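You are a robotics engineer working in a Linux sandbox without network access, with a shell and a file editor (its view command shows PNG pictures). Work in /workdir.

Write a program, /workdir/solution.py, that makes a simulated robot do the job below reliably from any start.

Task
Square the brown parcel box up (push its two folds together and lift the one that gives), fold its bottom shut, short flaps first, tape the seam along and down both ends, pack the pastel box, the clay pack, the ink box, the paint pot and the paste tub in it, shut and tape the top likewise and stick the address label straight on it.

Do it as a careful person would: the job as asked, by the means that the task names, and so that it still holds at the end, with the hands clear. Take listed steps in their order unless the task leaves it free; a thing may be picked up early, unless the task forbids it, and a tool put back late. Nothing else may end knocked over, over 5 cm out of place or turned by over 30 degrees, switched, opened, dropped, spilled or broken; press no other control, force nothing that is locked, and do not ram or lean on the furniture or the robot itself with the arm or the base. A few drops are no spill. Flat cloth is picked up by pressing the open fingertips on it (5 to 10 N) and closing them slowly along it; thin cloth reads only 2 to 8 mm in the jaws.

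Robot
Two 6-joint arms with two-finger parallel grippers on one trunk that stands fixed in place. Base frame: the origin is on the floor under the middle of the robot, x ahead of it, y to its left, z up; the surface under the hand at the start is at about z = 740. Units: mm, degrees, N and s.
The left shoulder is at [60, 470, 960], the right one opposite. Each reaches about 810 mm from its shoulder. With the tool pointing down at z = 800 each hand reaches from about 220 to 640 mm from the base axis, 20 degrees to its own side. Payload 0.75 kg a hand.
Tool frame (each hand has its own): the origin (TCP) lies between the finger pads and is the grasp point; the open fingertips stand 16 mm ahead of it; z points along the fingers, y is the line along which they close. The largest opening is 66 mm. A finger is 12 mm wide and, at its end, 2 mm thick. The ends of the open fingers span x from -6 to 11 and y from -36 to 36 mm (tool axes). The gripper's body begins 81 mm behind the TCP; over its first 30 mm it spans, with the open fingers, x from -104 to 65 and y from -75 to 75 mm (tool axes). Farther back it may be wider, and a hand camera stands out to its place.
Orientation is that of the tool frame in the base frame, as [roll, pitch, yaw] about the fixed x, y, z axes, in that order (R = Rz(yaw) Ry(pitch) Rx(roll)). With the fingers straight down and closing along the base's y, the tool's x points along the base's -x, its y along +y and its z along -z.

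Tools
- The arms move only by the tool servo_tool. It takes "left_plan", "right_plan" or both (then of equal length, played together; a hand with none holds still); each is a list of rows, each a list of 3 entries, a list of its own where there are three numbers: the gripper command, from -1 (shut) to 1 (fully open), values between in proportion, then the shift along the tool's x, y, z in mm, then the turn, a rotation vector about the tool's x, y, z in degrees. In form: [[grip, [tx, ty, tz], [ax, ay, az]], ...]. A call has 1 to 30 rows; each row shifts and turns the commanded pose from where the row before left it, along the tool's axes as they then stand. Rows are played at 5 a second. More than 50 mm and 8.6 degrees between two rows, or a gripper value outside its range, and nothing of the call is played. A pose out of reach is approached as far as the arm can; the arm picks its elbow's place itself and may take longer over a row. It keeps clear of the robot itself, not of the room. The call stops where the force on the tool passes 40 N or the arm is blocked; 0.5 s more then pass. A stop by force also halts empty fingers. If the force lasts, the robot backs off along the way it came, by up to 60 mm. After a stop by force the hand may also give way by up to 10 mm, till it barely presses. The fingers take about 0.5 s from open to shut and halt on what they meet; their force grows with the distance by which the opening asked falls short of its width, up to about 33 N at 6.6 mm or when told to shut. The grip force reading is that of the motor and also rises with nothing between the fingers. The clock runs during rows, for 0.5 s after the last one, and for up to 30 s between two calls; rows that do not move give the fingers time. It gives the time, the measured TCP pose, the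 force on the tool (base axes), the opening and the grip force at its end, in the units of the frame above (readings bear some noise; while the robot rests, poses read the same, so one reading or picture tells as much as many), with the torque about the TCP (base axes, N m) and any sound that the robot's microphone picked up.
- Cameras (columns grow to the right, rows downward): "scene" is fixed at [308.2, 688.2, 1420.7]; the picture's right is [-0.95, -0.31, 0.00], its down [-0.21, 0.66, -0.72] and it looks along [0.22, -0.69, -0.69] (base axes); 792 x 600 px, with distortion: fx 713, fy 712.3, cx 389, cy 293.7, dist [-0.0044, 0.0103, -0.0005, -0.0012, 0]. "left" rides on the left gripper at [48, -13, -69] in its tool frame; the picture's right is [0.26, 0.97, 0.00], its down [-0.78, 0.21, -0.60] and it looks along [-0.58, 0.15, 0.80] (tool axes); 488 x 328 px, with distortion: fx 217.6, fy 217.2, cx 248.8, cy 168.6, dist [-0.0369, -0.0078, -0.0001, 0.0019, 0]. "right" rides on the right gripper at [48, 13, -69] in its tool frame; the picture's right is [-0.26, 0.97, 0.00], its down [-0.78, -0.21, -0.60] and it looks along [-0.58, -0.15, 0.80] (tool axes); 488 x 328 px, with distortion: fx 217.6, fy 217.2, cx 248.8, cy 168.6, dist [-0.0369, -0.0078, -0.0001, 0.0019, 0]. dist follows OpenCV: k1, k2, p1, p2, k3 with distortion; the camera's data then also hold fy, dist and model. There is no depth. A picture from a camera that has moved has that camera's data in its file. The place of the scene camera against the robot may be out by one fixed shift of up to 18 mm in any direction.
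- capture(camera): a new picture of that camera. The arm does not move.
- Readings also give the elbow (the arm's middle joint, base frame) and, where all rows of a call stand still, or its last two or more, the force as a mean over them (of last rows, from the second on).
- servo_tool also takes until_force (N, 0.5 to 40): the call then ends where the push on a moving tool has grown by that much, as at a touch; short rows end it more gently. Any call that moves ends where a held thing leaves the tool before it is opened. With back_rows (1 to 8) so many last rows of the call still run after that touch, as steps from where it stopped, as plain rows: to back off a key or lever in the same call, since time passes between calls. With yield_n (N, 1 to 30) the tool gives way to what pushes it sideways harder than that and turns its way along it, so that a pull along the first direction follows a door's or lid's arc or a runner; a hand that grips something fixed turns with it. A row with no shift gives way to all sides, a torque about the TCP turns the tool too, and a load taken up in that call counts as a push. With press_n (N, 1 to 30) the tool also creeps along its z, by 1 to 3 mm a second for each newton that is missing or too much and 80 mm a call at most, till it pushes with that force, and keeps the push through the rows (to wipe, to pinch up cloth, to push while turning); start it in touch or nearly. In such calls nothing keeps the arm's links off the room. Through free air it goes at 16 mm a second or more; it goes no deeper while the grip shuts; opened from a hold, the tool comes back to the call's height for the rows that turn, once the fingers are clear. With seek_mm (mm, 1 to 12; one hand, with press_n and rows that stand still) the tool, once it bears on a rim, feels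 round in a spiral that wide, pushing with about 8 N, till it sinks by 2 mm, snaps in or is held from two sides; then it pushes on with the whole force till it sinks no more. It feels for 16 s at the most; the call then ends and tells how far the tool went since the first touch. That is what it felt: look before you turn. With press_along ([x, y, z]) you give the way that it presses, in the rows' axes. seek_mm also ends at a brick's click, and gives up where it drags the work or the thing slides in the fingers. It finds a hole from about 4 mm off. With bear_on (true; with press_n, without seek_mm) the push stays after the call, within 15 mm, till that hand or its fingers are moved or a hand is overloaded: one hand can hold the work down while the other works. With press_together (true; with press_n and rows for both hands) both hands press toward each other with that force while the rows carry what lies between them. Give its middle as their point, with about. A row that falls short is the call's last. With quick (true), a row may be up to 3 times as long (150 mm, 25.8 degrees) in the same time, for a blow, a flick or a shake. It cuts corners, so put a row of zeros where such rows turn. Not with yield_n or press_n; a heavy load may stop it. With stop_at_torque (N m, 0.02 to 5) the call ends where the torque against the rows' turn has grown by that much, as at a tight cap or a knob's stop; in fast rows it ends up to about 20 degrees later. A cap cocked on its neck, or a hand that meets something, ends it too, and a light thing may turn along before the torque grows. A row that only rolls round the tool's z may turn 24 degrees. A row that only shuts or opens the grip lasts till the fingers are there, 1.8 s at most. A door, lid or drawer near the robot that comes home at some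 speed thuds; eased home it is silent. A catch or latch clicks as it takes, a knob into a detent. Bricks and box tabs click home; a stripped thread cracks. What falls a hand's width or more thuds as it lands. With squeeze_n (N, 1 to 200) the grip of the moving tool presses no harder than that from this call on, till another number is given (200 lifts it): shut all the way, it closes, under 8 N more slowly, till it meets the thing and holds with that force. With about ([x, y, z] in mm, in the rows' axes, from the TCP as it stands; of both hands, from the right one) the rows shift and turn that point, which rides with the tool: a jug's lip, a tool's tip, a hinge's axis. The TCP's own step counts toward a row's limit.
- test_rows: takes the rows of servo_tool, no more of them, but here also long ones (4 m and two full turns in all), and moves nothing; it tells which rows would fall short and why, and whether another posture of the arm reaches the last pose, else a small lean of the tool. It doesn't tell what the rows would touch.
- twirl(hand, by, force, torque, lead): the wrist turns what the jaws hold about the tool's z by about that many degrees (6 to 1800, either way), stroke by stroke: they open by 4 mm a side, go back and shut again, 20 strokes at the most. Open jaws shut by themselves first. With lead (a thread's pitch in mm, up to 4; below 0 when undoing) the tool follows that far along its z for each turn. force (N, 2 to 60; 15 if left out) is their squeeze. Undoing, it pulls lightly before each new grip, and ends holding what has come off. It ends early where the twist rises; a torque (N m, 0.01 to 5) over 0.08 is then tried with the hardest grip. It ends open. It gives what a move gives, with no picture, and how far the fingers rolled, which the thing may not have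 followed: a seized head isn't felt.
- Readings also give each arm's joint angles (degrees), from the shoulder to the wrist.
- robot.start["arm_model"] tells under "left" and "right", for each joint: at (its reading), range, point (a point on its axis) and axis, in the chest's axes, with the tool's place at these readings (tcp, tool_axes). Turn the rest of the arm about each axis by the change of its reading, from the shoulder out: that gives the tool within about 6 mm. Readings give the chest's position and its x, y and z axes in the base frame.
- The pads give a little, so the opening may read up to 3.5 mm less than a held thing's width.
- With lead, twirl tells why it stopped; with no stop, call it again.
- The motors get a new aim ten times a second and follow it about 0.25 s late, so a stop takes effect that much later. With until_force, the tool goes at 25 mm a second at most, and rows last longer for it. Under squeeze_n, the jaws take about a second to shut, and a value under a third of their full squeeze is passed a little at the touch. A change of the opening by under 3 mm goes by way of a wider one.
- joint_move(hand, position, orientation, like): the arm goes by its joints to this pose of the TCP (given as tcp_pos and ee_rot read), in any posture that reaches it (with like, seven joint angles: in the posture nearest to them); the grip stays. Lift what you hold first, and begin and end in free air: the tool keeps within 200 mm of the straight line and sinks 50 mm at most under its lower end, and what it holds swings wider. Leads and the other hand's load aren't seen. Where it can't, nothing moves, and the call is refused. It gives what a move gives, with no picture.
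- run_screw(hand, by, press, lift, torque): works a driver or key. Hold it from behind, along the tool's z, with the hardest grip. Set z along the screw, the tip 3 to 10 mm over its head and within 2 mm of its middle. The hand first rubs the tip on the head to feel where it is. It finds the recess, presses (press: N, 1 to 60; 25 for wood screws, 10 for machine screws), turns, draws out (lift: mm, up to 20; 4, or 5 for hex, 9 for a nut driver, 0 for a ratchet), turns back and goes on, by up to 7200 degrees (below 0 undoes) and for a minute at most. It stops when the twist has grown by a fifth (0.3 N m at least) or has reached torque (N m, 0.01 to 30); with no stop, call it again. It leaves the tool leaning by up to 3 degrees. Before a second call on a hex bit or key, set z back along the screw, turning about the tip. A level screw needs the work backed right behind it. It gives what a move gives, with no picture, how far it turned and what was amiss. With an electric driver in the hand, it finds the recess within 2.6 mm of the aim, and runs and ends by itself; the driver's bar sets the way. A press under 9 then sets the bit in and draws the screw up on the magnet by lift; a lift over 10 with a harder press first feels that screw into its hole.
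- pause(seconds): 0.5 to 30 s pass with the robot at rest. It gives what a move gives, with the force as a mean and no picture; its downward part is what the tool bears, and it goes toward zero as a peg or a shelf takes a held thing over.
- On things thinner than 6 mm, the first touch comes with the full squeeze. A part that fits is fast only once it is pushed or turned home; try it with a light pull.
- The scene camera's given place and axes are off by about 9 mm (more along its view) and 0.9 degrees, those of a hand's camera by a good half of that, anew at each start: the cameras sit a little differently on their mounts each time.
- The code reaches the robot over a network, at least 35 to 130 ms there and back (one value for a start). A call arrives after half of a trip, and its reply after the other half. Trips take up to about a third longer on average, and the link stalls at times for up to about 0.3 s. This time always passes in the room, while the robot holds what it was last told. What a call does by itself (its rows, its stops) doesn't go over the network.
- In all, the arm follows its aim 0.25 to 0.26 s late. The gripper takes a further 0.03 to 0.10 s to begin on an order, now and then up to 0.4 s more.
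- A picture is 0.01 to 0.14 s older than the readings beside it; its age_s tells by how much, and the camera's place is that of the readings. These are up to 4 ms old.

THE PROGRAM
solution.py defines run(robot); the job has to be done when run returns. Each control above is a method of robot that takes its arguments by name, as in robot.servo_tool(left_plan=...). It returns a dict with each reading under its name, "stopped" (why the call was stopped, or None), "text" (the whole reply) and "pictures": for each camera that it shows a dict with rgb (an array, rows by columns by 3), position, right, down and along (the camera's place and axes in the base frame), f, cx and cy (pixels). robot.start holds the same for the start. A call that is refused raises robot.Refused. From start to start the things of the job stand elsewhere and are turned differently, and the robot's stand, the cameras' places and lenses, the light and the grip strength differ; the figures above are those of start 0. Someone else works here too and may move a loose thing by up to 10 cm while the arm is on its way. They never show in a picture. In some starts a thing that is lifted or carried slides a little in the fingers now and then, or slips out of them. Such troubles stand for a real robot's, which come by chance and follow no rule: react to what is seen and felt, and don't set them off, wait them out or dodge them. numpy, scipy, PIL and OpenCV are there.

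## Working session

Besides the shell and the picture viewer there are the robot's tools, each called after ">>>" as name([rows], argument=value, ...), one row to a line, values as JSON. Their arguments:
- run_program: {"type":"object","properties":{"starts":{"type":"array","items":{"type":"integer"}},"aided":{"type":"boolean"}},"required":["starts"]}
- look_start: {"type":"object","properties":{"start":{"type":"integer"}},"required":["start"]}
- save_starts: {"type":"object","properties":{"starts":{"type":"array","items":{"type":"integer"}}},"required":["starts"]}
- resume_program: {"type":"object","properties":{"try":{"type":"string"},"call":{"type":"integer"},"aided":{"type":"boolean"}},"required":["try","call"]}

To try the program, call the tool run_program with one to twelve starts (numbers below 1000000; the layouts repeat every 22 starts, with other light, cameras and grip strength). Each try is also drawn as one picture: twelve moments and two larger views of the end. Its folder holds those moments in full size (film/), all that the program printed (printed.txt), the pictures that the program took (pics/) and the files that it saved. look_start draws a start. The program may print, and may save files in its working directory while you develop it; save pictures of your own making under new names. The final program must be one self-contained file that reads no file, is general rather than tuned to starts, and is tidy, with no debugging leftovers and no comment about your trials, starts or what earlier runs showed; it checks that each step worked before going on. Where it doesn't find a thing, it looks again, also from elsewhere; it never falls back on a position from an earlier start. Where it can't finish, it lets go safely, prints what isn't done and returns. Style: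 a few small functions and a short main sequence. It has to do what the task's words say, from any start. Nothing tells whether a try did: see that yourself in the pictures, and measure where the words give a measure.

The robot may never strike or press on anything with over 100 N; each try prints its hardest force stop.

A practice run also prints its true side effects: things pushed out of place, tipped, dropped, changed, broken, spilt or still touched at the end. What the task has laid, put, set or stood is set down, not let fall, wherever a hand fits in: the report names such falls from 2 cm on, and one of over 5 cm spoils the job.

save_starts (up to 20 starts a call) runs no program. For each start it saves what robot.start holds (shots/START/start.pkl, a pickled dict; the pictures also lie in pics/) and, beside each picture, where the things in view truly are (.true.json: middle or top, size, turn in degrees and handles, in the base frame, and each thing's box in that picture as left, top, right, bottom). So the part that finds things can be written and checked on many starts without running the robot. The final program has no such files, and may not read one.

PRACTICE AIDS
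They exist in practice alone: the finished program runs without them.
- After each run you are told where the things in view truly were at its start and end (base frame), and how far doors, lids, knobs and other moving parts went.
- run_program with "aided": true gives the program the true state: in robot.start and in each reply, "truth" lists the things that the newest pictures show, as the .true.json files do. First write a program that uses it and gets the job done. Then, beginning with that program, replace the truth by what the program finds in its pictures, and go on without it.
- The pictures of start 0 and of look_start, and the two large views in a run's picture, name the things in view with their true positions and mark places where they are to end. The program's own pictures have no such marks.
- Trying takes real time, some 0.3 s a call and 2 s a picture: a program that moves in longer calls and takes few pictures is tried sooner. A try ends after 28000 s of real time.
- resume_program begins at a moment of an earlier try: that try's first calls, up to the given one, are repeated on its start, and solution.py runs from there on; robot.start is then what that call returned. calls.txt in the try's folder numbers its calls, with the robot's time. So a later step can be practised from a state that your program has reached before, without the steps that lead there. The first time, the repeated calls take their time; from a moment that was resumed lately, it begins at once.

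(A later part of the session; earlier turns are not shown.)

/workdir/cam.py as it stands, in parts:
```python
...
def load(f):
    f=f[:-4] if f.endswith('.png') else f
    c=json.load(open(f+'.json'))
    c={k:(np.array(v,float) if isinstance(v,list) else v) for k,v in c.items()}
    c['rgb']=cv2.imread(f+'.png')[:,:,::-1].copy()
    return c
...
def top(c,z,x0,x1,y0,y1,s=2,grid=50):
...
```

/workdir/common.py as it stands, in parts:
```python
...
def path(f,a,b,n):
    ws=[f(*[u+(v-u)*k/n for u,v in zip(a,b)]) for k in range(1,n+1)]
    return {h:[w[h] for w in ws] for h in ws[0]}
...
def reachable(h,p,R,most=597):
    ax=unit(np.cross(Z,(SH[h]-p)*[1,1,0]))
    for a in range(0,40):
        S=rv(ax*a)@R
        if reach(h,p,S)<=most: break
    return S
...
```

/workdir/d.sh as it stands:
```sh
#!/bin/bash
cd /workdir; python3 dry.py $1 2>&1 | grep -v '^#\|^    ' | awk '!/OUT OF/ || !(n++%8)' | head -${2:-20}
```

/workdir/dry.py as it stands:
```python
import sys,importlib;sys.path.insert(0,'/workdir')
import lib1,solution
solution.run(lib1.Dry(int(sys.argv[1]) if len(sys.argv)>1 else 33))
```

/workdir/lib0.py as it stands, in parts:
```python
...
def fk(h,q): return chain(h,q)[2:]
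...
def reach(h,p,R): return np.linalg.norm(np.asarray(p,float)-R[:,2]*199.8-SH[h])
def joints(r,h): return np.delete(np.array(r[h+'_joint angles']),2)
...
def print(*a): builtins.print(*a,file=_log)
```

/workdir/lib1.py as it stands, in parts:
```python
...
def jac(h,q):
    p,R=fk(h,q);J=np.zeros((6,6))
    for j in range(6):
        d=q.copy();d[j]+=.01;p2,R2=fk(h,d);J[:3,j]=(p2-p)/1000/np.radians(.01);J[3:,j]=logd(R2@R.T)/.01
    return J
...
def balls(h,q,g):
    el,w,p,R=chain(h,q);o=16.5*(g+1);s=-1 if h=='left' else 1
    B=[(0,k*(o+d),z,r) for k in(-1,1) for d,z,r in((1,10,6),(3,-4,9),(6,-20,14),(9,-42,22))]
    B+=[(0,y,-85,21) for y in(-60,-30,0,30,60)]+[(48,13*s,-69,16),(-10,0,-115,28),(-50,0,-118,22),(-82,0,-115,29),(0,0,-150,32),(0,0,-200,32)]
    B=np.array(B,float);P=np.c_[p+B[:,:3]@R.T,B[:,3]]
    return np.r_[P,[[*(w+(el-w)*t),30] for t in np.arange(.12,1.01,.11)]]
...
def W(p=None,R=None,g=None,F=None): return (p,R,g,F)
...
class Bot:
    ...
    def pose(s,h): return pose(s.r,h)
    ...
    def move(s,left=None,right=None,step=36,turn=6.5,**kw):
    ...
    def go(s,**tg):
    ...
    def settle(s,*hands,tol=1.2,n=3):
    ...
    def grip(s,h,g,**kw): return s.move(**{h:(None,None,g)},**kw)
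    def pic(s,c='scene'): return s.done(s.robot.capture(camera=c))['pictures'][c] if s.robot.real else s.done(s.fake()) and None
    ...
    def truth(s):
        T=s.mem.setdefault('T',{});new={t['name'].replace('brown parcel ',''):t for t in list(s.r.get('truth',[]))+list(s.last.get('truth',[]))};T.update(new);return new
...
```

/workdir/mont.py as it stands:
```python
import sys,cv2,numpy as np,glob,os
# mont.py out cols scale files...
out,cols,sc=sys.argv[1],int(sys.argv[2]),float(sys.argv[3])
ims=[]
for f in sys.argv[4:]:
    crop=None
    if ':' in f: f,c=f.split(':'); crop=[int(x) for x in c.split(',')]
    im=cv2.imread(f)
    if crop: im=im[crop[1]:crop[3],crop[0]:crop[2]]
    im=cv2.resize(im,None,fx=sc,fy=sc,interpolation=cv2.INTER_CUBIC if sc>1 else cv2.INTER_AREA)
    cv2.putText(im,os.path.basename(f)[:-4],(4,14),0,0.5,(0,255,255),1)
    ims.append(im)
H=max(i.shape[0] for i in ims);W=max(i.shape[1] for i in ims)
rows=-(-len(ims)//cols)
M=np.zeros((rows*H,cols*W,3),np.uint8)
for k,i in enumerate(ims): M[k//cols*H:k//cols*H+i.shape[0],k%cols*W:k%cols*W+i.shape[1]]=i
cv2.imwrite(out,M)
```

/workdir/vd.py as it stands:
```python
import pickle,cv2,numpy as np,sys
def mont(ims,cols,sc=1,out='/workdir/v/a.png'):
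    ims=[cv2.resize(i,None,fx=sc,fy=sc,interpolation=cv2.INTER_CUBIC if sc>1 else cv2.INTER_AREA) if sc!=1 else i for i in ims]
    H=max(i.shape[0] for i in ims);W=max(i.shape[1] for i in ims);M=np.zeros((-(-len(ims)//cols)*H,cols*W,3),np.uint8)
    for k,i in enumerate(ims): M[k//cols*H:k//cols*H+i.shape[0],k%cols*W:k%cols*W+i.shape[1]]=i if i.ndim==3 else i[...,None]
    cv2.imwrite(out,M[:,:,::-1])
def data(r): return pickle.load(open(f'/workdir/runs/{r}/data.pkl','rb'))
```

View /workdir/v/a.png

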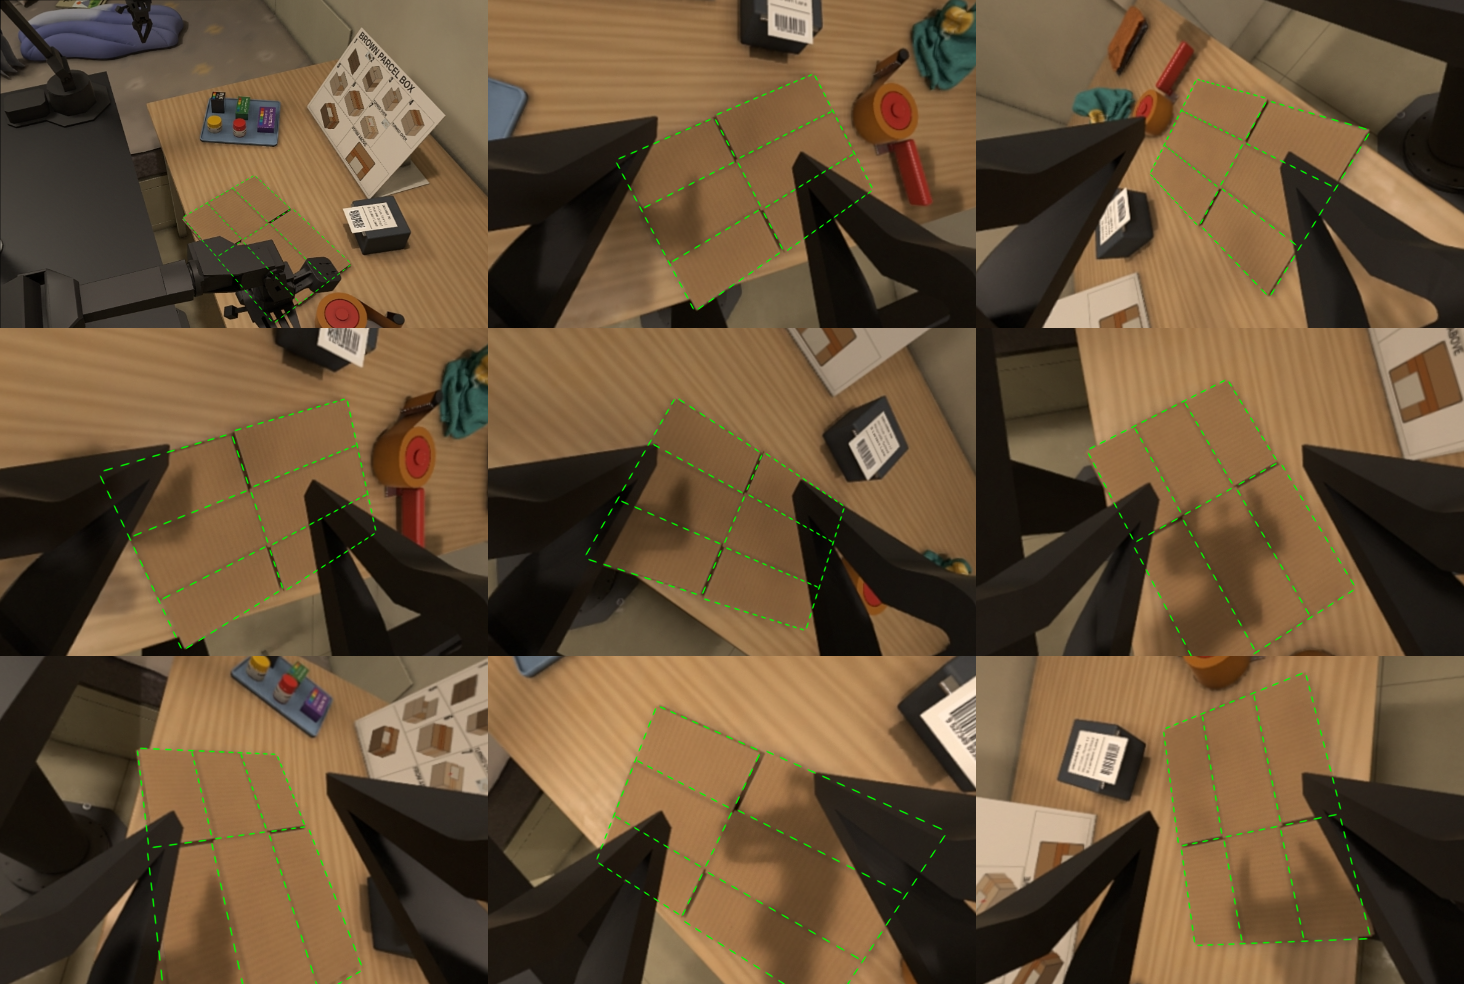

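```bash
cd /workdir; cat > t.py <<'E'
from vis0 import *
E=pickle.load(open('err.pkl','rb'))
import itertools
for (st,h),G in itertools.groupby(E,key=lambda e:e[:2]):
    G=list(G);A=[];y=[];Wt=[]
    for _,_,q,x,sd,eye,p,R,sc in G:
        J=jac(h,q);Jp=J[:3]*1000*np.pi/180;Jr=J[3:];r=eye-p
        Jp=Jp+np.cross(Jr.T*np.pi/180,r).T
        A.append(np.block([[Jp,R,0*R],[Jr,0*R,R]]));y.append(x);Wt.append(1/np.hypot(sd,V(1,1,1,.2,.2,.2)))
    A=np.vstack(A);y=np.concatenate(y);w=np.concatenate(Wt);sg=V(1,1,1,3,3,3,3,3,3,.3,.3,.3)
    x=np.linalg.lstsq(np.r_[A*w[:,None],np.diag(1/sg)],np.r_[y*w,0*sg],rcond=None)[0];r=(y-A@x).reshape(-1,6)
    builtins.print(st,h[0],x[:6],x[6:9],x[9:],'res',np.sqrt((r**2).mean(0)),'raw',np.sqrt((y.reshape(-1,6)**2).mean(0)))
E
python3 t.py
```

```text
9 l [-0.3  0.4 -0.6 -0.5  2.  -1.2] [ 0.8  1.3 -0.8] [ 0.1  0.  -0. ] res [1.6 2.6 2.7 0.2 0.3 0.4] raw [3.1 4.6 1.4 2.2 0.2 1.3]
9 r [ 0.7  0.4 -0.6 -3.3  1.3 -1.1] [-3.6  2.6  2.8] [ 0.6  0.6 -0. ] res [6.9 2.3 2.4 0.3 1.2 0.4] raw [5.5 5.  7.6 2.2 1.5 4. ]
0 l [ 0.1  0.4 -0.3 -0.6 -0.1  1.4] [0.7 1.  0.1] [ 0.   0.1 -0. ] res [1.8 2.2 1.7 0.2 0.3 0.3] raw [2.1 3.2 1.7 0.6 0.8 0.8]
0 r [-0.4  0.1  0.3  1.  -0.6  1.7] [-4.4 -2.6  6.6] [0.7 0.4 0. ] res [1.9 2.3 1.7 0.6 0.2 0.3] raw [5.9 2.7 9.8 1.8 1.8 1.5]
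2 l [ 1.1  1.2 -0.8 -3.7  0.2 -1.6] [ 0.9 -2.3 -0. ] [-0.8 -0.2  0. ] res [5.  1.1 2.  0.4 0.7 0.3] raw [1.6 7.6 3.7 2.9 2.6 3.7]
2 r [-0.9 -1.3  0.8  2.8  0.1 -1.5] [-6.5 -2.5  4. ] [-0.2 -0.  -0. ] res [3.  1.2 1.9 0.6 0.6 0.4] raw [2.8 7.2 1.5 2.3 1.8 1.4]
7 l [ 0.9  0.9 -0.9 -3.6  1.2 -1.6] [ 1.4 -3.  -1.2] [-0.9 -0.1  0. ] res [4.9 1.7 1.6 0.3 0.8 0.3] raw [2.7 3.8 4.8 3.  2.4 3.6]
7 r [-0.1  0.2  0.  -0.5  0.  -1.4] [2.2 0.4 0.9] [ 0.3  0.  -0. ] res [2.4 0.8 1.9 0.2 0.3 0.3] raw [3.8 2.  2.5 0.7 0.7 1.4]
12 l [-0.5 -1.6  2.1  2.9 -2.9 -1. ] [-0.8 -2.1  0.3] [ 0.1 -0.   0. ] res [2.9 1.6 3.  0.2 0.4 0.3] raw [2.3 5.3 1.8 2.3 1.7 2.4]
12 r [-0.7  0.2 -0.4  1.   1.4  0.7] [-0.2 -1.9 -2.6] [0.1 0.3 0. ] res [3.2 2.6 1.9 0.3 0.5 0.3] raw [4.  4.1 2.2 1.5 1.6 1.1]
14 l [ 0.2 -0.  -0.  -0.3 -1.  -3.2] [ 1.9 -0.2  1.3] [-0.5 -0.   0. ] res [3.2 2.  1.5 0.3 0.5 0.2] raw [3.4 4.7 3.7 0.8 1.8 3.2]
14 r [-0.2  1.7 -1.3 -1.5  3.1 -2.7] [-6.2  1.2  3.2] [ 0.7  0.7 -0.1] res [4.2 1.3 1.4 0.2 0.5 0.2] raw [ 5.8  2.1 13.3  2.7  0.7  4.3]
21 l [ 0.2  0.7 -1.3 -2.1  2.9  0.8] [2.3 1.6 0.2] [-0.4  0.3 -0. ] res [3.8 1.7 1.  0.4 0.5 0.5] raw [3.7 2.1 4.2 1.9 1.4 2.6]
21 r [-0.4 -0.1  0.   1.1  1.2 -3.2] [-5.1 -0.8  0.3] [-0.2  0.3 -0. ] res [3.5 1.5 1.7 0.4 0.7 0.1] raw [3.4 4.1 3.1 1.2 2.  1.8]
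33 l [-0.2  0.9 -0.1  1.1 -1.2  2.7] [1.  2.1 0.9] [ 0.1  0.  -0. ] res [3.7 3.7 2.2 0.8 0.4 0.6] raw [4.8 5.8 8.6 2.  2.  2.3]
33 r [-0.4  0.9 -0.8 -0.3  1.6 -0. ] [-2.2 -1.4 -1.6] [0.6 0.  0. ] res [2.6 1.3 1.8 0.2 0.5 0.4] raw [4.1 3.4 4.5 0.7 1.3 1.2]
```

```bash
cd /workdir; cat > solution.py <<'E'
import sys,time; sys.path.insert(0,'/workdir')
from common import *
@safe
def run(robot):
    b=Bot(robot);D=[];h='left'
    b.go(left=W(V(350,330,1000),DOWN,1),right=W(V(300,-480,1020),DOWN,1));b.pic();b.pic('left');b.truth()
    t=b.mem['T'].get('paint pot',dict(centre=[500,300,769]));g=V(*t['centre'])+4*Z
    R=reachable(h,g+150*Z,DOWN,590)
    b.go(left=W(g+150*Z,R));b.move(left=W(g+40*Z));b.settle(h);b.move(left=W(g),step=10);b.settle(h);b.grip(h,-1);b.move(left=W(g+150*Z))
    rng=np.random.default_rng(1);k=0
    while k<26:
        p=V(rng.uniform(330,520),rng.uniform(-120,300),rng.uniform(900,1020));R=Rz(rng.uniform(0,360))@Ry(rng.uniform(0,75))@Rz(rng.uniform(0,360))@DOWN;q=ik(h,p,R)
        if q is None or min(595-reach(h,p,R),np.minimum(q-LO,HI-q).min()-12,q[4]-25)<0 or np.abs(q-b.A[h].q).max()>110: continue
        a=b.A[h].q
        if any(((B:=balls(h,a+(q-a)*f,0))[:,2]-B[:,3]).min()<860 or B[:,0].max()>600 for f in np.linspace(0,1,12)): continue
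        k+=1;b.go(left=W(p,R));b.pic(h);D.append((b.r,b.truth().get('paint pot'),b.A[h].way.copy()));pickle.dump(D,open('data.pkl','wb'))
E
./d.sh 33 40; rm -f data.pkl
```

```text
(no output)
```

>>> run_program(starts=[2,9,12,21], aided=true)

```text
start 2: the simulator could not run this start; take another

start 9: the program ran to its end; ended at 85 s after 62 calls; force stops 0; side effects: pc paint is still touched; picture: runs/081_start9/film.png
truly, at the start (base frame, mm): brown parcel box middle [412.0, -66.0, 742.0], turned -73.0 degrees; pastel box middle [615.0, 277.0, 757.0], turned -116.0 degrees; brown parcel box inside top [374.0, -78.0, 823.0], turned -73.0 degrees; clay pack middle [563.0, 353.0, 760.0], turned -116.0 degrees; ink box middle [493.0, 392.0, 773.0], turned -116.0 degrees; paint pot middle [517.0, 258.0, 769.0], turned -26.0 degrees; paste tub middle [451.0, 306.0, 764.0], turned -26.0 degrees; address label middle [691.0, -213.0, 815.0], turned -101.0 degrees; brown parcel box left bottom flap middle [325.0, -62.0, 748.0], turned to 0.0 degrees (shut 90.0, open 0.0); brown parcel box front bottom flap middle [330.0, -92.0, 742.0], turned to 0.0 degrees (shut 90.0, open 0.0); goods tray middle [543.0, 312.0, 745.0], turned -116.0 degrees; brown parcel box left wall middle [403.0, -37.0, 748.0], turned to 2.0 degrees (shut 90.0, open 0.0); brown parcel box left top flap middle [482.0, -13.0, 748.0], turned to 0.0 degrees (shut 90.0, open 0.0); brown parcel box back bottom flap middle [377.0, -244.0, 751.0], turned to 0.0 degrees (shut 90.0, open 0.0); brown parcel box front top flap middle [495.0, -40.0, 742.0], turned to 0.0 degrees (shut 90.0, open 0.0); brown parcel box back wall middle [460.0, -219.0, 751.0],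 turned to 178.0 degrees (shut 90.0, open 0.0)
truly, at the end (base frame, mm): pastel box middle [615.0, 277.0, 757.0], turned -116.0 degrees; brown parcel box inside top [374.0, -78.0, 823.0], turned -73.0 degrees; clay pack middle [563.0, 353.0, 760.0], turned -116.0 degrees; ink box middle [493.0, 392.0, 773.0], turned -116.0 degrees; paint pot middle [427.0, 257.0, 954.0], turned -100.0 degrees; paste tub middle [451.0, 306.0, 764.0], turned -26.0 degrees; address label middle [691.0, -213.0, 815.0], turned -101.0 degrees; goods tray middle [543.0, 312.0, 745.0], turned -116.0 degrees; red tape gun middle [477.0, -424.0, 769.0], turned 5.0 degrees; brown parcel box left top flap middle [482.0, -13.0, 748.0], turned to 0.0 degrees (shut 90.0, open 0.0); brown parcel box left wall middle [403.0, -37.0, 748.0], turned to 2.0 degrees (shut 90.0, open 0.0); brown parcel box right bottom flap middle [390.0, -272.0, 745.0], turned to -0.0 degrees (shut 90.0, open 0.0); brown parcel box back bottom flap middle [377.0, -244.0, 751.0], turned to 0.0 degrees (shut 90.0, open 0.0); brown parcel box front top flap middle [495.0, -40.0, 742.0], turned to 0.0 degrees (shut 90.0, open 0.0); brown parcel box left bottom flap middle [325.0, -62.0, 748.0], turned to 0.0 degrees (shut 90.0, open 0.0); brown parcel box right wall middle [469.0, -248.0, 745.0], turned to 2.0 degrees (shut 90.0, open 0.0)
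truly, parts that move: brown parcel box left bottom flap turns from 90 (shut) to 0 (open) degrees: 0 at the start, 0 to 0 on the way, 0 at the end; brown parcel box front bottom flap turns from 90 (shut) to 0 (open) degrees: 0 at the start, 0 to 0 on the way, 0 at the end; brown parcel box left wall turns from 90 (shut) to 0 (open) degrees: 2 at the start, 2 to 2 on the way, 2 at the end; brown parcel box left top flap turns from 90 (shut) to 0 (open) degrees: 0 at the start, 0 to 0 on the way, 0 at the end; brown parcel box back bottom flap turns from 90 (shut) to 0 (open) degrees: 0 at the start, 0 to 0 on the way, 0 at the end; brown parcel box front top flap turns from 90 (shut) to 0 (open) degrees: 0 at the start, 0 to 0 on the way, 0 at the end; brown parcel box back wall turns from 90 (shut) to 0 (open) degrees: 178 at the start, 178 to 178 on the way, 178 at the end; brown parcel box right bottom flap turns from 90 (shut) to 0 (open) degrees: -0 at the start, -0 to -0 on the way, -0 at the end

start 12: the simulator could not run this start; take another

start 21: the simulator could not run this start; take another
```

```bash
cd /workdir; cat > t.py <<'E'
from vis0 import *
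from vd import data
from lib1 import grav
import glob
for run in sorted(glob.glob('runs/081*')):
    D=[d for d in data(run[5:]) if d[1]];h='left'
    q=np.array([joints(d[0],h) for d in D]);PR=[pose(d[0],h) for d in D];c=np.array([d[1]['centre'] for d in D]);y=np.concatenate([ci-p for ci,(p,R) in zip(c,PR)])
    builtins.print(run,len(D),'fk diff',np.abs([fk(h,qq)[0]-p for qq,(p,R) in zip(q,PR)]).max(0))
    J=[jac(h,qq)[:3]*1000*np.pi/180 for qq in q]
    def fit(name,f):
        A=np.vstack([np.c_[PR[i][1],f(i)] for i in range(len(D))]);x=np.linalg.lstsq(A,y,rcond=None)[0];r=(y-A@x).reshape(-1,3)
        builtins.print('  ',name,x[:3],np.round(x[3:],2).tolist(),'res',np.sqrt((r**2).mean(0)),np.abs(r).max().round(1))
    fit('none',lambda i:np.zeros((3,0)))
    fit('const',lambda i:np.eye(3))
    fit('joint',lambda i:J[i][:,:5])
    fit('joint+c',lambda i:np.c_[J[i][:,:5],np.eye(3)])
    G=[jac(h,qq)[2] for qq in q]
    fit('joint+grav',lambda i:np.c_[J[i][:,:5],(J[i]*G[i])[:,1:5]])
    fit('joint+way',lambda i:np.c_[J[i][:,:5],(J[i]*D[i][2])[:,:5]])
    fit('joint+gain',lambda i:np.c_[J[i][:,:5],(J[i]*(q[i]-q.mean(0))/57)[:,:5]])
E
python3 t.py
```

```text
Traceback (most recent call last):
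  File "/workdir/t.py", line 6, in <module>
    D=[d for d in data(run[5:]) if d[1]];h='left'
                  ~~~~^^^^^^^^^
  File "/workdir/vd.py", line 7, in data
    def data(r): return pickle.load(open(f'/workdir/runs/{r}/data.pkl','rb'))
                                    ~~~~^^^^^^^^^^^^^^^^^^^^^^^^^^^^^^^^^^^^
FileNotFoundError: [Errno 2] No such file or directory: '/workdir/runs/081_start12/data.pkl'
```

```bash
cd /workdir; for r in runs/081*; do echo $r; ls $r; cat $r/log.txt $r/printed.txt 2>/dev/null | head -5; done; free -m; df -h /workdir | tail -1; sed -i "s/for run in sorted(glob.glob('runs\/081\*')):/for run in sorted(x[:-9] for x in glob.glob('runs\/08[12]*\/data.pkl')):/" t.py; python3 t.py
```

```text
runs/081_start12
log.txt
pics
printed.txt
solution.py
state.pkl
runs/081_start2
log.txt
pics
printed.txt
solution.py
state.pkl
runs/081_start21
log.txt
pics
printed.txt
solution.py
state.pkl
runs/081_start9
calls.txt
data.pkl
film
film.png
log.txt
pics
printed.txt
solution.py
state.pkl
               total        used        free      shared  buff/cache   available
Mem:            3991         296        3582          13         332        3695
Swap:              0           0           0
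/dev/vda        252G  2.5G   79G   4% /
runs/081_start9 26 fk diff [0.6 0.5 0.6]
   none [3.2 2.6 5.2] [] res [3.3 5.  2.5] 8.8
   const [2.  0.1 8. ] [1.64, 5.67, 3.32] res [1.6 2.2 2.2] 4.9
   joint [1.4 0.4 4.6] [-0.98, 0.7, -1.17, 1.12, 2.41] res [0.9 1.  0.9] 2.2
   joint+c [1.5 0.2 3.8] [-0.34, 0.29, -0.07, 1.14, 2.28, 7.12, 0.83, 1.8] res [0.4 0.3 0.4] 1.0
   joint+grav [1.6 0.4 6.2] [-1.03, 0.34, -1.93, 1.3, 2.13, -0.06, -3.11, -0.63, -2.12] res [0.5 1.  0.5] 1.8
   joint+way [1.5 0.3 3.7] [-0.99, 0.85, -1.27, 1.15, 2.47, -0.09, -0.06, 0.02, 0.05, -0.0] res [0.9 0.8 0.7] 2.4
   joint+gain [1.6 0.3 3.7] [-0.98, 0.99, -1.46, 1.12, 2.68, -0.31, -0.21, 0.22, 0.13, -0.23] res [0.8 0.6 0.6] 1.8
```

```bash
cd /workdir; python3 - <<'E'
from common import *
for st in (2,12,21,9):
    S=pickle.load(open(f'runs/081_start{st}/state.pkl','rb'));A=S[max(S)][0]['left']
    builtins.print(st,'calls',max(S),'max x of hand',balls('left',A.q,0)[:,0].max().round(),'(loop rejects >600)')
E
cat > t.py <<'E'
import cam,cv2,numpy as np,glob
from vd import mont
ims=[]
for i in range(22):
    c=cam.load(glob.glob(f'shots/{i}/pics/*scene.png')[0]);im=cam.top(c,745,200,850,-560,520,s=.3,grid=100)[:,:,::-1].copy();cv2.putText(im,str(i),(40,25),0,.6,(255,255,255),2);ims.append(im)
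mont(ims,5)
E
python3 t.py
```

```text
2 calls 14 max x of hand 628.0 (loop rejects >600)
12 calls 14 max x of hand 663.0 (loop rejects >600)
21 calls 11 max x of hand 640.0 (loop rejects >600)
9 calls 62 max x of hand 428.0 (loop rejects >600)
```

View /workdir/v/a.png

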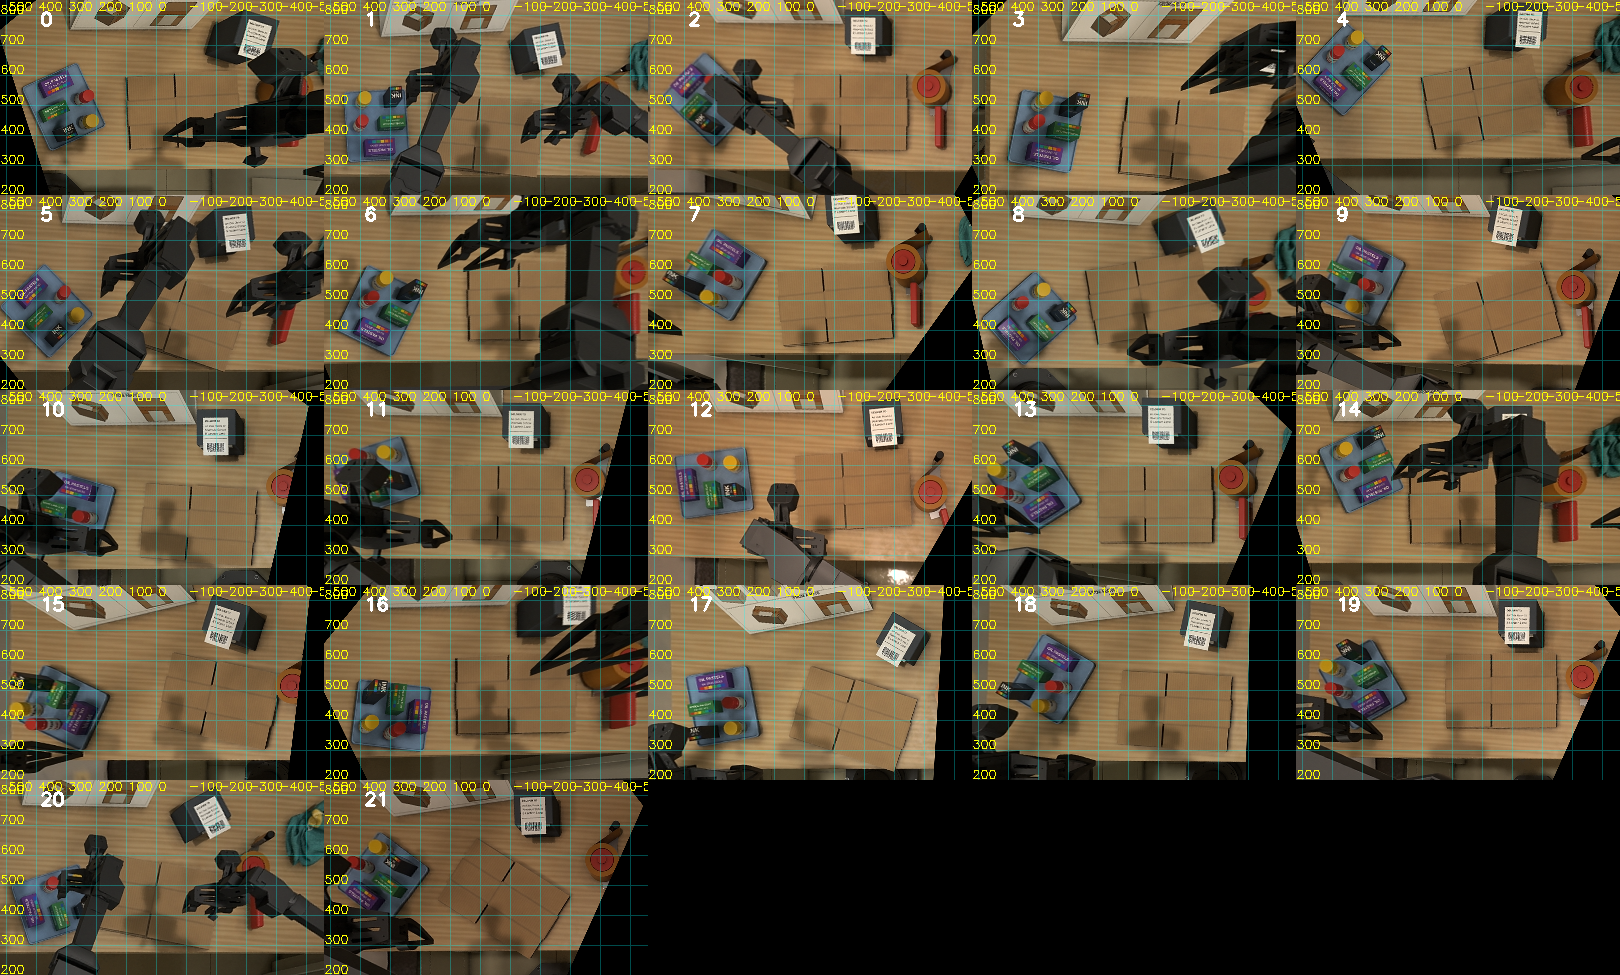

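```bash
cd /workdir; ls runs/075_start33/pics | grep png | tail -28 | tr '\n' ' '; ls runs/074_start33/pics | grep png | tail -8 | tr '\n' ' '; cat runs/075_start33/log.txt | cut -c1-150 | head -60; cat runs/075_start33/solution.py runs/074_start33/solution.py
```

```text
539_right.png 542_scene.png 544_scene.png 545_left.png 547_scene.png 548_left.png 554_scene.png 563_scene.png 564_left.png 570_scene.png 571_left.png 579_scene.png 583_scene.png 586_scene.png 589_scene.png 595_scene.png 601_scene.png 603_scene.png 605_left.png 561_scene.png 562_left.png 564_scene.png 565_left.png 570_scene.png 583_scene.png 584_left.png 587_scene.png [397.7 -21.3 740. ]
#466 near roller [135.   2.  35.] true [136.   1.  25.] off [0. 0. 0.] tilt 91 w 22.3 box [441.0, 48.0, 787.0] -32.0
   RO [207.4 -28.   14.5] 48
#469 near roller [142.   1.  28.] true [140.   0.  29.] off [-1. -1. -3.] tilt 90 w 22.3 box [441.0, 48.0, 787.0] -32.0
   RO [206.2 -30.7  15.5] 48
#472 near roller [141.   2.  24.] true [139.   2.  24.] off [-1. -2. -5.] tilt 90 w 22.3 box [441.0, 48.0, 787.0] -32.0
#475 at roller [129.  -4. -47.] true [138.  -4. -50.] off [-9. -0. -4.] tilt 90 w 22.3 box [441.0, 48.0, 787.0] -32.0
  #476 heard: rip
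#476 wall roller [117.   7. -38.] true [139.   9. -45.] off [ 0. -4. -8.] tilt 91 w 22.3 box [441.0, 48.0, 787.0] -32.0
#477 wall roller [111.   3. -44.] true [134.   3. -52.] off [ 0. -6. -9.] tilt 91 w 23.3 box [441.0, 48.0, 787.0] -32.0
  #479 heard: rip
#479 up roller [111.  -0. -36.] true [132.   0. -43.] off [ 0. -6. -8.] tilt 91 w 23.3 box [441.0, 48.0, 787.0] -32.0
  #480 heard: rip
#480 up roller [110.  -2. -24.] true [131.  -0. -30.] off [ 0. -5. -7.] tilt 91 w 23.4 box [441.0, 48.0, 787.0] -32.0
#481 -12 roller [110.  -7. -17.] true [124.  -6. -20.] off [ 0. -5. -7.] tilt 90 w 23.4 box [441.0, 48.0, 787.0] -32.0
#482 -8 roller [110.  -8. -13.] true [123.  -7. -16.] off [ 0. -5. -7.] tilt 90 w 23.4 box [441.0, 48.0, 787.0] -32.0
#483 -4 roller [110.  -7.  -8.] true [124.  -6. -11.] off [ 0. -5. -7.] tilt 90 w 23.4 box [441.0, 48.0, 787.0] -32.0
#484 0 roller [103.  -4.   0.] true [117.  -5.  -3.] off [ 0. -5. -7.] tilt 90 w 23.3 box [441.0, 48.0, 787.0] -32.0
#485 4 roller [101.  -3.   6.] true [115.  -4.   2.] off [ 0. -5. -7.] tilt 90 w 23.1 box [441.0, 48.0, 787.0] -32.0
#486 8 roller [82. -1.  8.] true [95. -2.  1.] off [ 0. -5. -7.] tilt 90 w 21.9 box [441.0, 48.0, 787.0] -32.0
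  #489 heard: rip
#489 landed roller [80.  2.  2.] true [95.  2. -5.] off [ 0. -5. -7.] tilt 91 w 21.9 box [441.0, 48.0, 787.0] -32.0
#490 top roller [ 90. -12.   3.] true [ 99. -13.  -2.] off [-2.  2.  0.] tilt 88 w 21.9 box [441.0, 48.0, 787.0] -32.0
#491 top roller [81. -7.  3.] true [83. -8.  0.] off [-6.  6.  0.] tilt 88 w 21.9 box [441.0, 48.0, 787.0] -32.0
  #492 heard: rip, rip
#492 top roller [59. -1.  3.] true [52. -4.  4.] off [-7.  7.  0.] tilt 88 w 21.9 box [441.0, 48.0, 787.0] -32.0
#493 top roller [43. -0.  4.] true [32. -2.  5.] off [-7.  7.  0.] tilt 88 w 21.9 box [441.0, 48.0, 787.0] -32.0
  #496 heard: rip
  #499 heard: rip
#499 top roller [4. 1. 4.] true [-17.  -2.   8.] off [-5.  6.  0.] tilt 88 w 21.9 box [442.0, 47.0, 787.0] -32.0
  #500 heard: rip
#500 top roller [-23.  -1.   3.] true [-43.  -4.   8.] off [-4.  6.  0.] tilt 88 w 21.9 box [442.0, 47.0, 787.0] -32.0
  #501 heard: rip
#501 top roller [-54.  -1.   3.] true [-73.  -4.   8.] off [-3.  7.  0.] tilt 88 w 21.9 box [442.0, 47.0, 787.0] -32.0
  #502 heard: rip
#502 top roller [-80.   1.   3.] true [-101.   -1.    8.] off [-3.  7.  0.] tilt 88 w 21.9 box [442.0, 47.0, 787.0] -32.0
  #504 heard: rip
#504 -88 roller [-98.  -1.   3.] true [-126.   -3.   10.] off [-3.  7.  0.] tilt 88 w 21.9 box [442.0, 47.0, 787.0] -32.0
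#505 -96 roller [-100.   -0.    3.] true [-128.   -0.   10.] off [-3.  7.  0.] tilt 89 w 21.9 box [442.0, 47.0, 787.0] -32.0
#506 -104 roller [-114.   -2.   -2.] true [-141.   -3.    5.] off [-3.  7.  0.] tilt 88 w 21.9 box [442.0, 47.0, 787.0] -32.0
#510 turned roller [-119.    7.    9.] true [-256.   12.   -9.] off [0. 0. 0.] tilt 93 w 21.9 box [443.0, 46.0, 787.0] -32.0
#513 round roller [-120.    4.  -17.] true [-266.    9.  -41.] off [ -2.  -7. -12.] tilt 93 w 21.9 box [443.0, 46.0, 787.0] -32.0
#514 at roller [-116.    0.  -27.] true [-261.    4.  -49.] off [  2.  -7. -10.] tilt 93 w 21.9 box [443.0, 46.0, 787.0] -32.0
#515 wall roller [-112.    1.  -14.] true [-259.    8.  -41.] off [  0.  -7. -15.] tilt 94 w 22.3 box [443.0, 46.0, 787.0] -32.0
  #516 heard: rip, rip
#516 wall roller [-109.    0.  -19.] true [-258.    8.  -48.] off [  0.  -8. -18.] tilt 94 w 22.6 box [443.0, 46.0, 787.0] -32.0
#517 wall roller [-107.    2.  -29.] true [-257.    9.  -59.] off [  0.  -9. -20.] tilt 95 w 22.4 box [443.0, 46.0, 787.0] -32.0
  #518 heard: rip, snap, rip
#518 wall roller [-107.    2.  -44.] true [-256.   10.  -74.] off [  0. -10. -20.] tilt 95 w 22.4 box [443.0, 46.0, 787.0] -32.0
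  #520 heard: rip
#520 50 roller [-102.    0.  -48.] true [-240.    5.  -70.] off [  0. -10. -19.] tilt 94 w 23.1 box [443.0, 46.0, 787.0] -32.0
  #521 heard: snap
#521 44 roller [-103.   -0.  -49.] true [-225.    2.  -62.] off [  0. -10. -18.] tilt 93 w 23.1 box [443.0, 46.0, 787.0] -32.0
#527 free roller [   4. -150.   72.] true [   1. -152.   68.] off [0. 0. 0.] tilt 90 w 21.9 box [445.0, 42.0, 787.0] -32.0
import sys,time; sys.path.insert(0,'/workdir')
from common import *
@safe
def run(robot):
    b=Bot(robot,('074_start33',463));b.mem['H']=95
    S,P=upright(b,(397,-22,-32));print(P(0,0,0))
    tape(b,S,P,91)
    b.go(left=W(P(-230,20,160),lean(S,-45,0,0),1));b.pic('left')
import sys,time; sys.path.insert(0,'/workdir')
from common import *
@safe
def run(robot):
    b=Bot(robot,('067_start33',448));b.mem['H']=95
    S,P=upright(b,(397,-22,-32));print(P(0,0,0))
    take_gun(b)
    tape(b,S,P,91,66,-5,62,5)
    b.go(left=W(P(-230,20,160),lean(S,-45,0,0),1));b.pic('left')
```

```bash
cd /workdir; P=runs/075_start33/pics; Q=runs/062_start33/pics; ls $Q | grep left.png | tr '\n' ' '; python3 mont.py v/a.png 3 1 $P/539_right.png $P/545_left.png $P/571_left.png $P/605_left.png $(ls $Q/*left.png | sed -n '1,4p;18p') ; python3 - <<'E'
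import sys;sys.path.insert(0,'/workdir')
from vd import *
D=data('080_start14');E=data('080_start0');mont([D[11]['pic']['rgb'],D[12]['pic']['rgb'],E[12]['pic']['rgb'],D[13]['pic']['rgb']],2,1.5,'/workdir/v/b.png')
E
```

```text
323_left.png 336_left.png 341_left.png 344_left.png 351_left.png 363_left.png 368_left.png 371_left.png 376_left.png 388_left.png 393_left.png 396_left.png 403_left.png 415_left.png 420_left.png 423_left.png 428_left.png 441_left.png 446_left.png 449_left.png 
```

View /workdir/v/a.png

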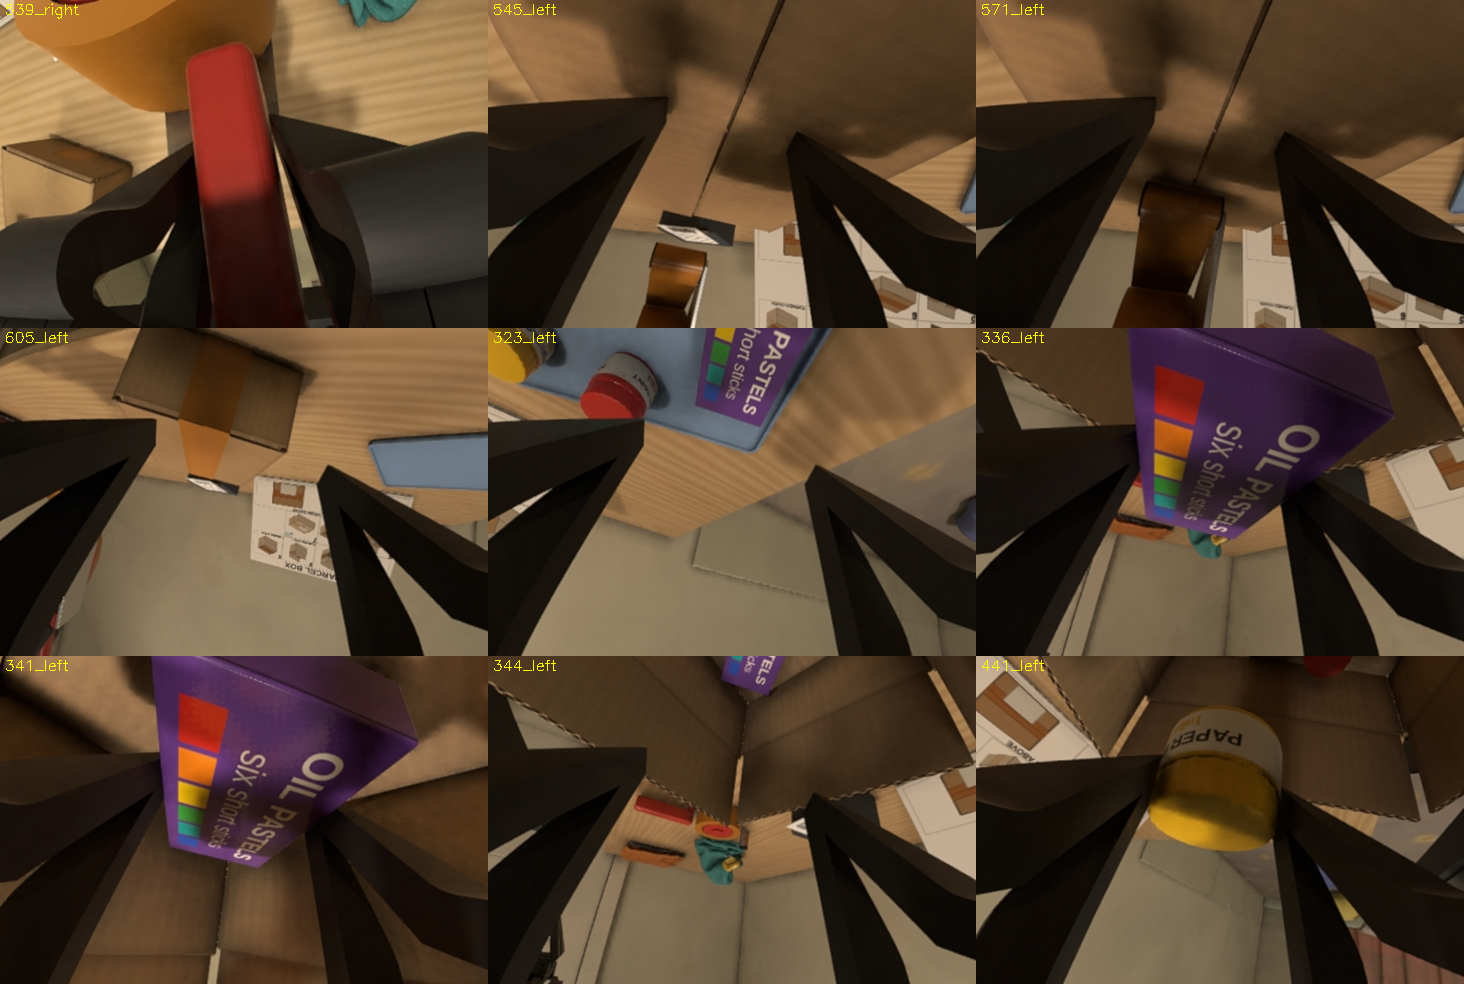

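View /workdir/v/b.png

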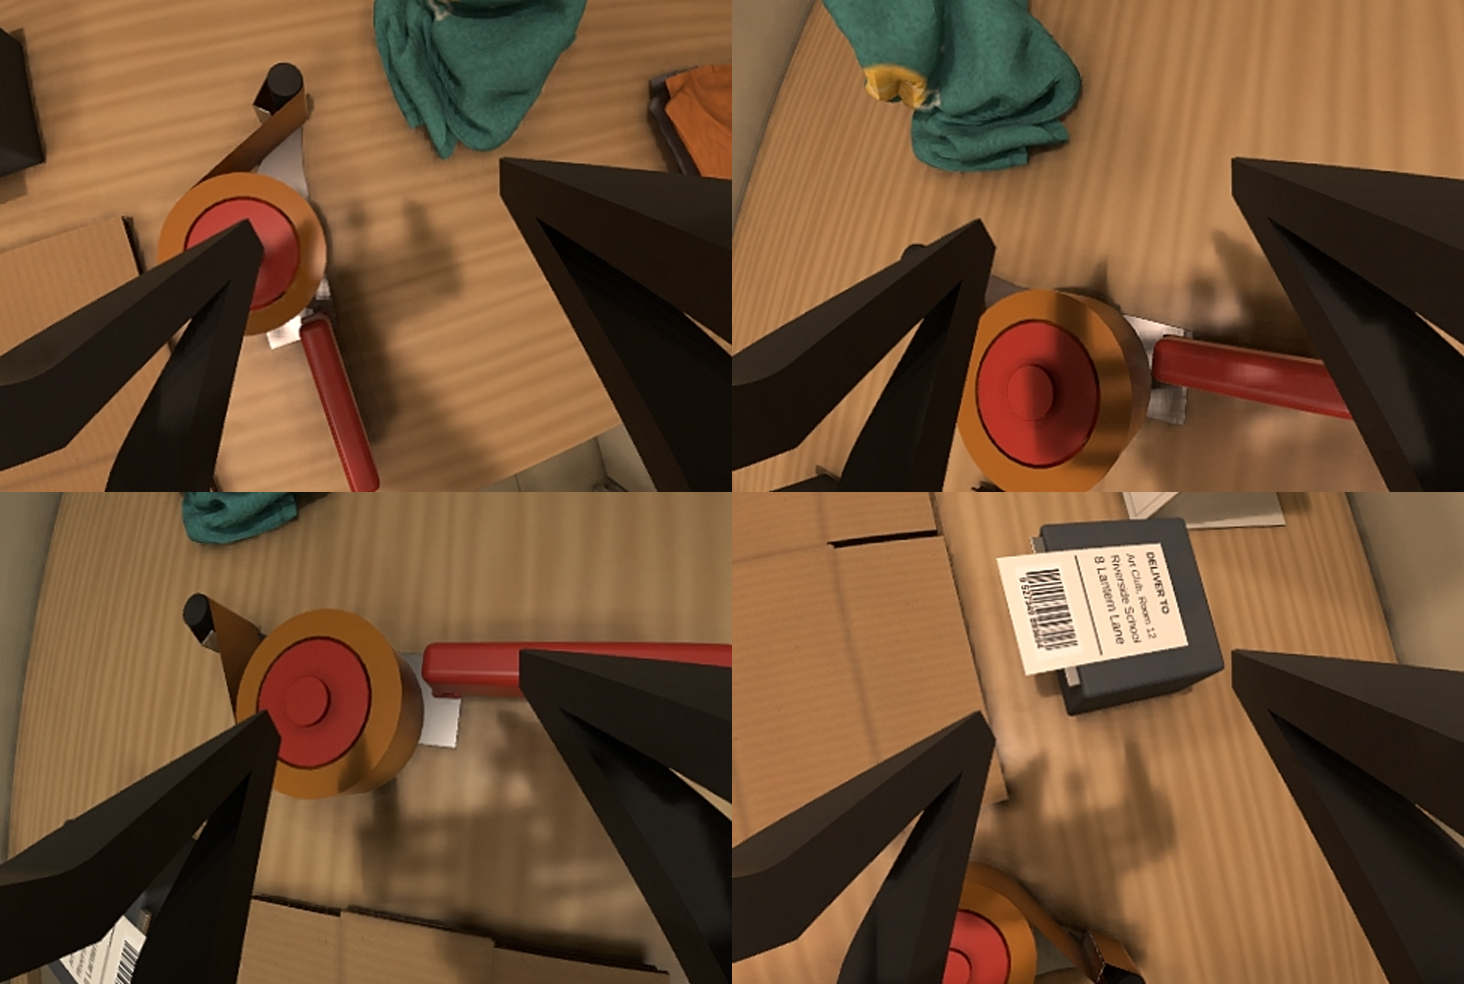

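```bash
cd /workdir; cat > t.py <<'E'
from vis0 import *
from vd import *
D=data('080_start33');T=D[-1]['T']
for k in ('box','box left wall','box back wall','box back bottom flap','box left bottom flap','box right wall','label feeder'): builtins.print(k,T.get(k,{}).get('size'),T.get(k,{}).get('foot_top_z'))
ims=[]
for st in (0,2,7,9,12,14,21,33):
    D=data(f'080_start{st}');H=np.zeros((400,400,3));N=np.zeros((400,400))
    for i in (5,6,11,13):
        im=cv2.GaussianBlur(D[i]['pic']['rgb'].astype(np.float32),(0,0),1).reshape(-1,3);im=im[im.max(1)>40];L=np.log(im+8)
        x=np.clip((L[:,0]-L[:,1])*100+170,0,399).astype(int);y=np.clip((L[:,1]-L[:,2])*100+170,0,399).astype(int)
        np.add.at(H,(y,x),im/im.max(1)[:,None]*255);np.add.at(N,(y,x),1)
    o=(H/np.maximum(N,1)[...,None]*np.clip(np.log(N+1)/3,0,1)[...,None]).astype(np.uint8)
    for k in range(20,400,50): o[k,::4]=o[::4,k]=255 if k==170 else 110
    ims.append(o[40:380,40:])
mont(ims,4)
E
python3 t.py
```

```text
box [220.0, 91.0, 4.0] [740.0, 743.0]
box left wall None None
box back wall None None
box back bottom flap None None
box left bottom flap None None
box right wall None None
label feeder [120.0, 118.0, 75.0] [740.0, 815.0]
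```

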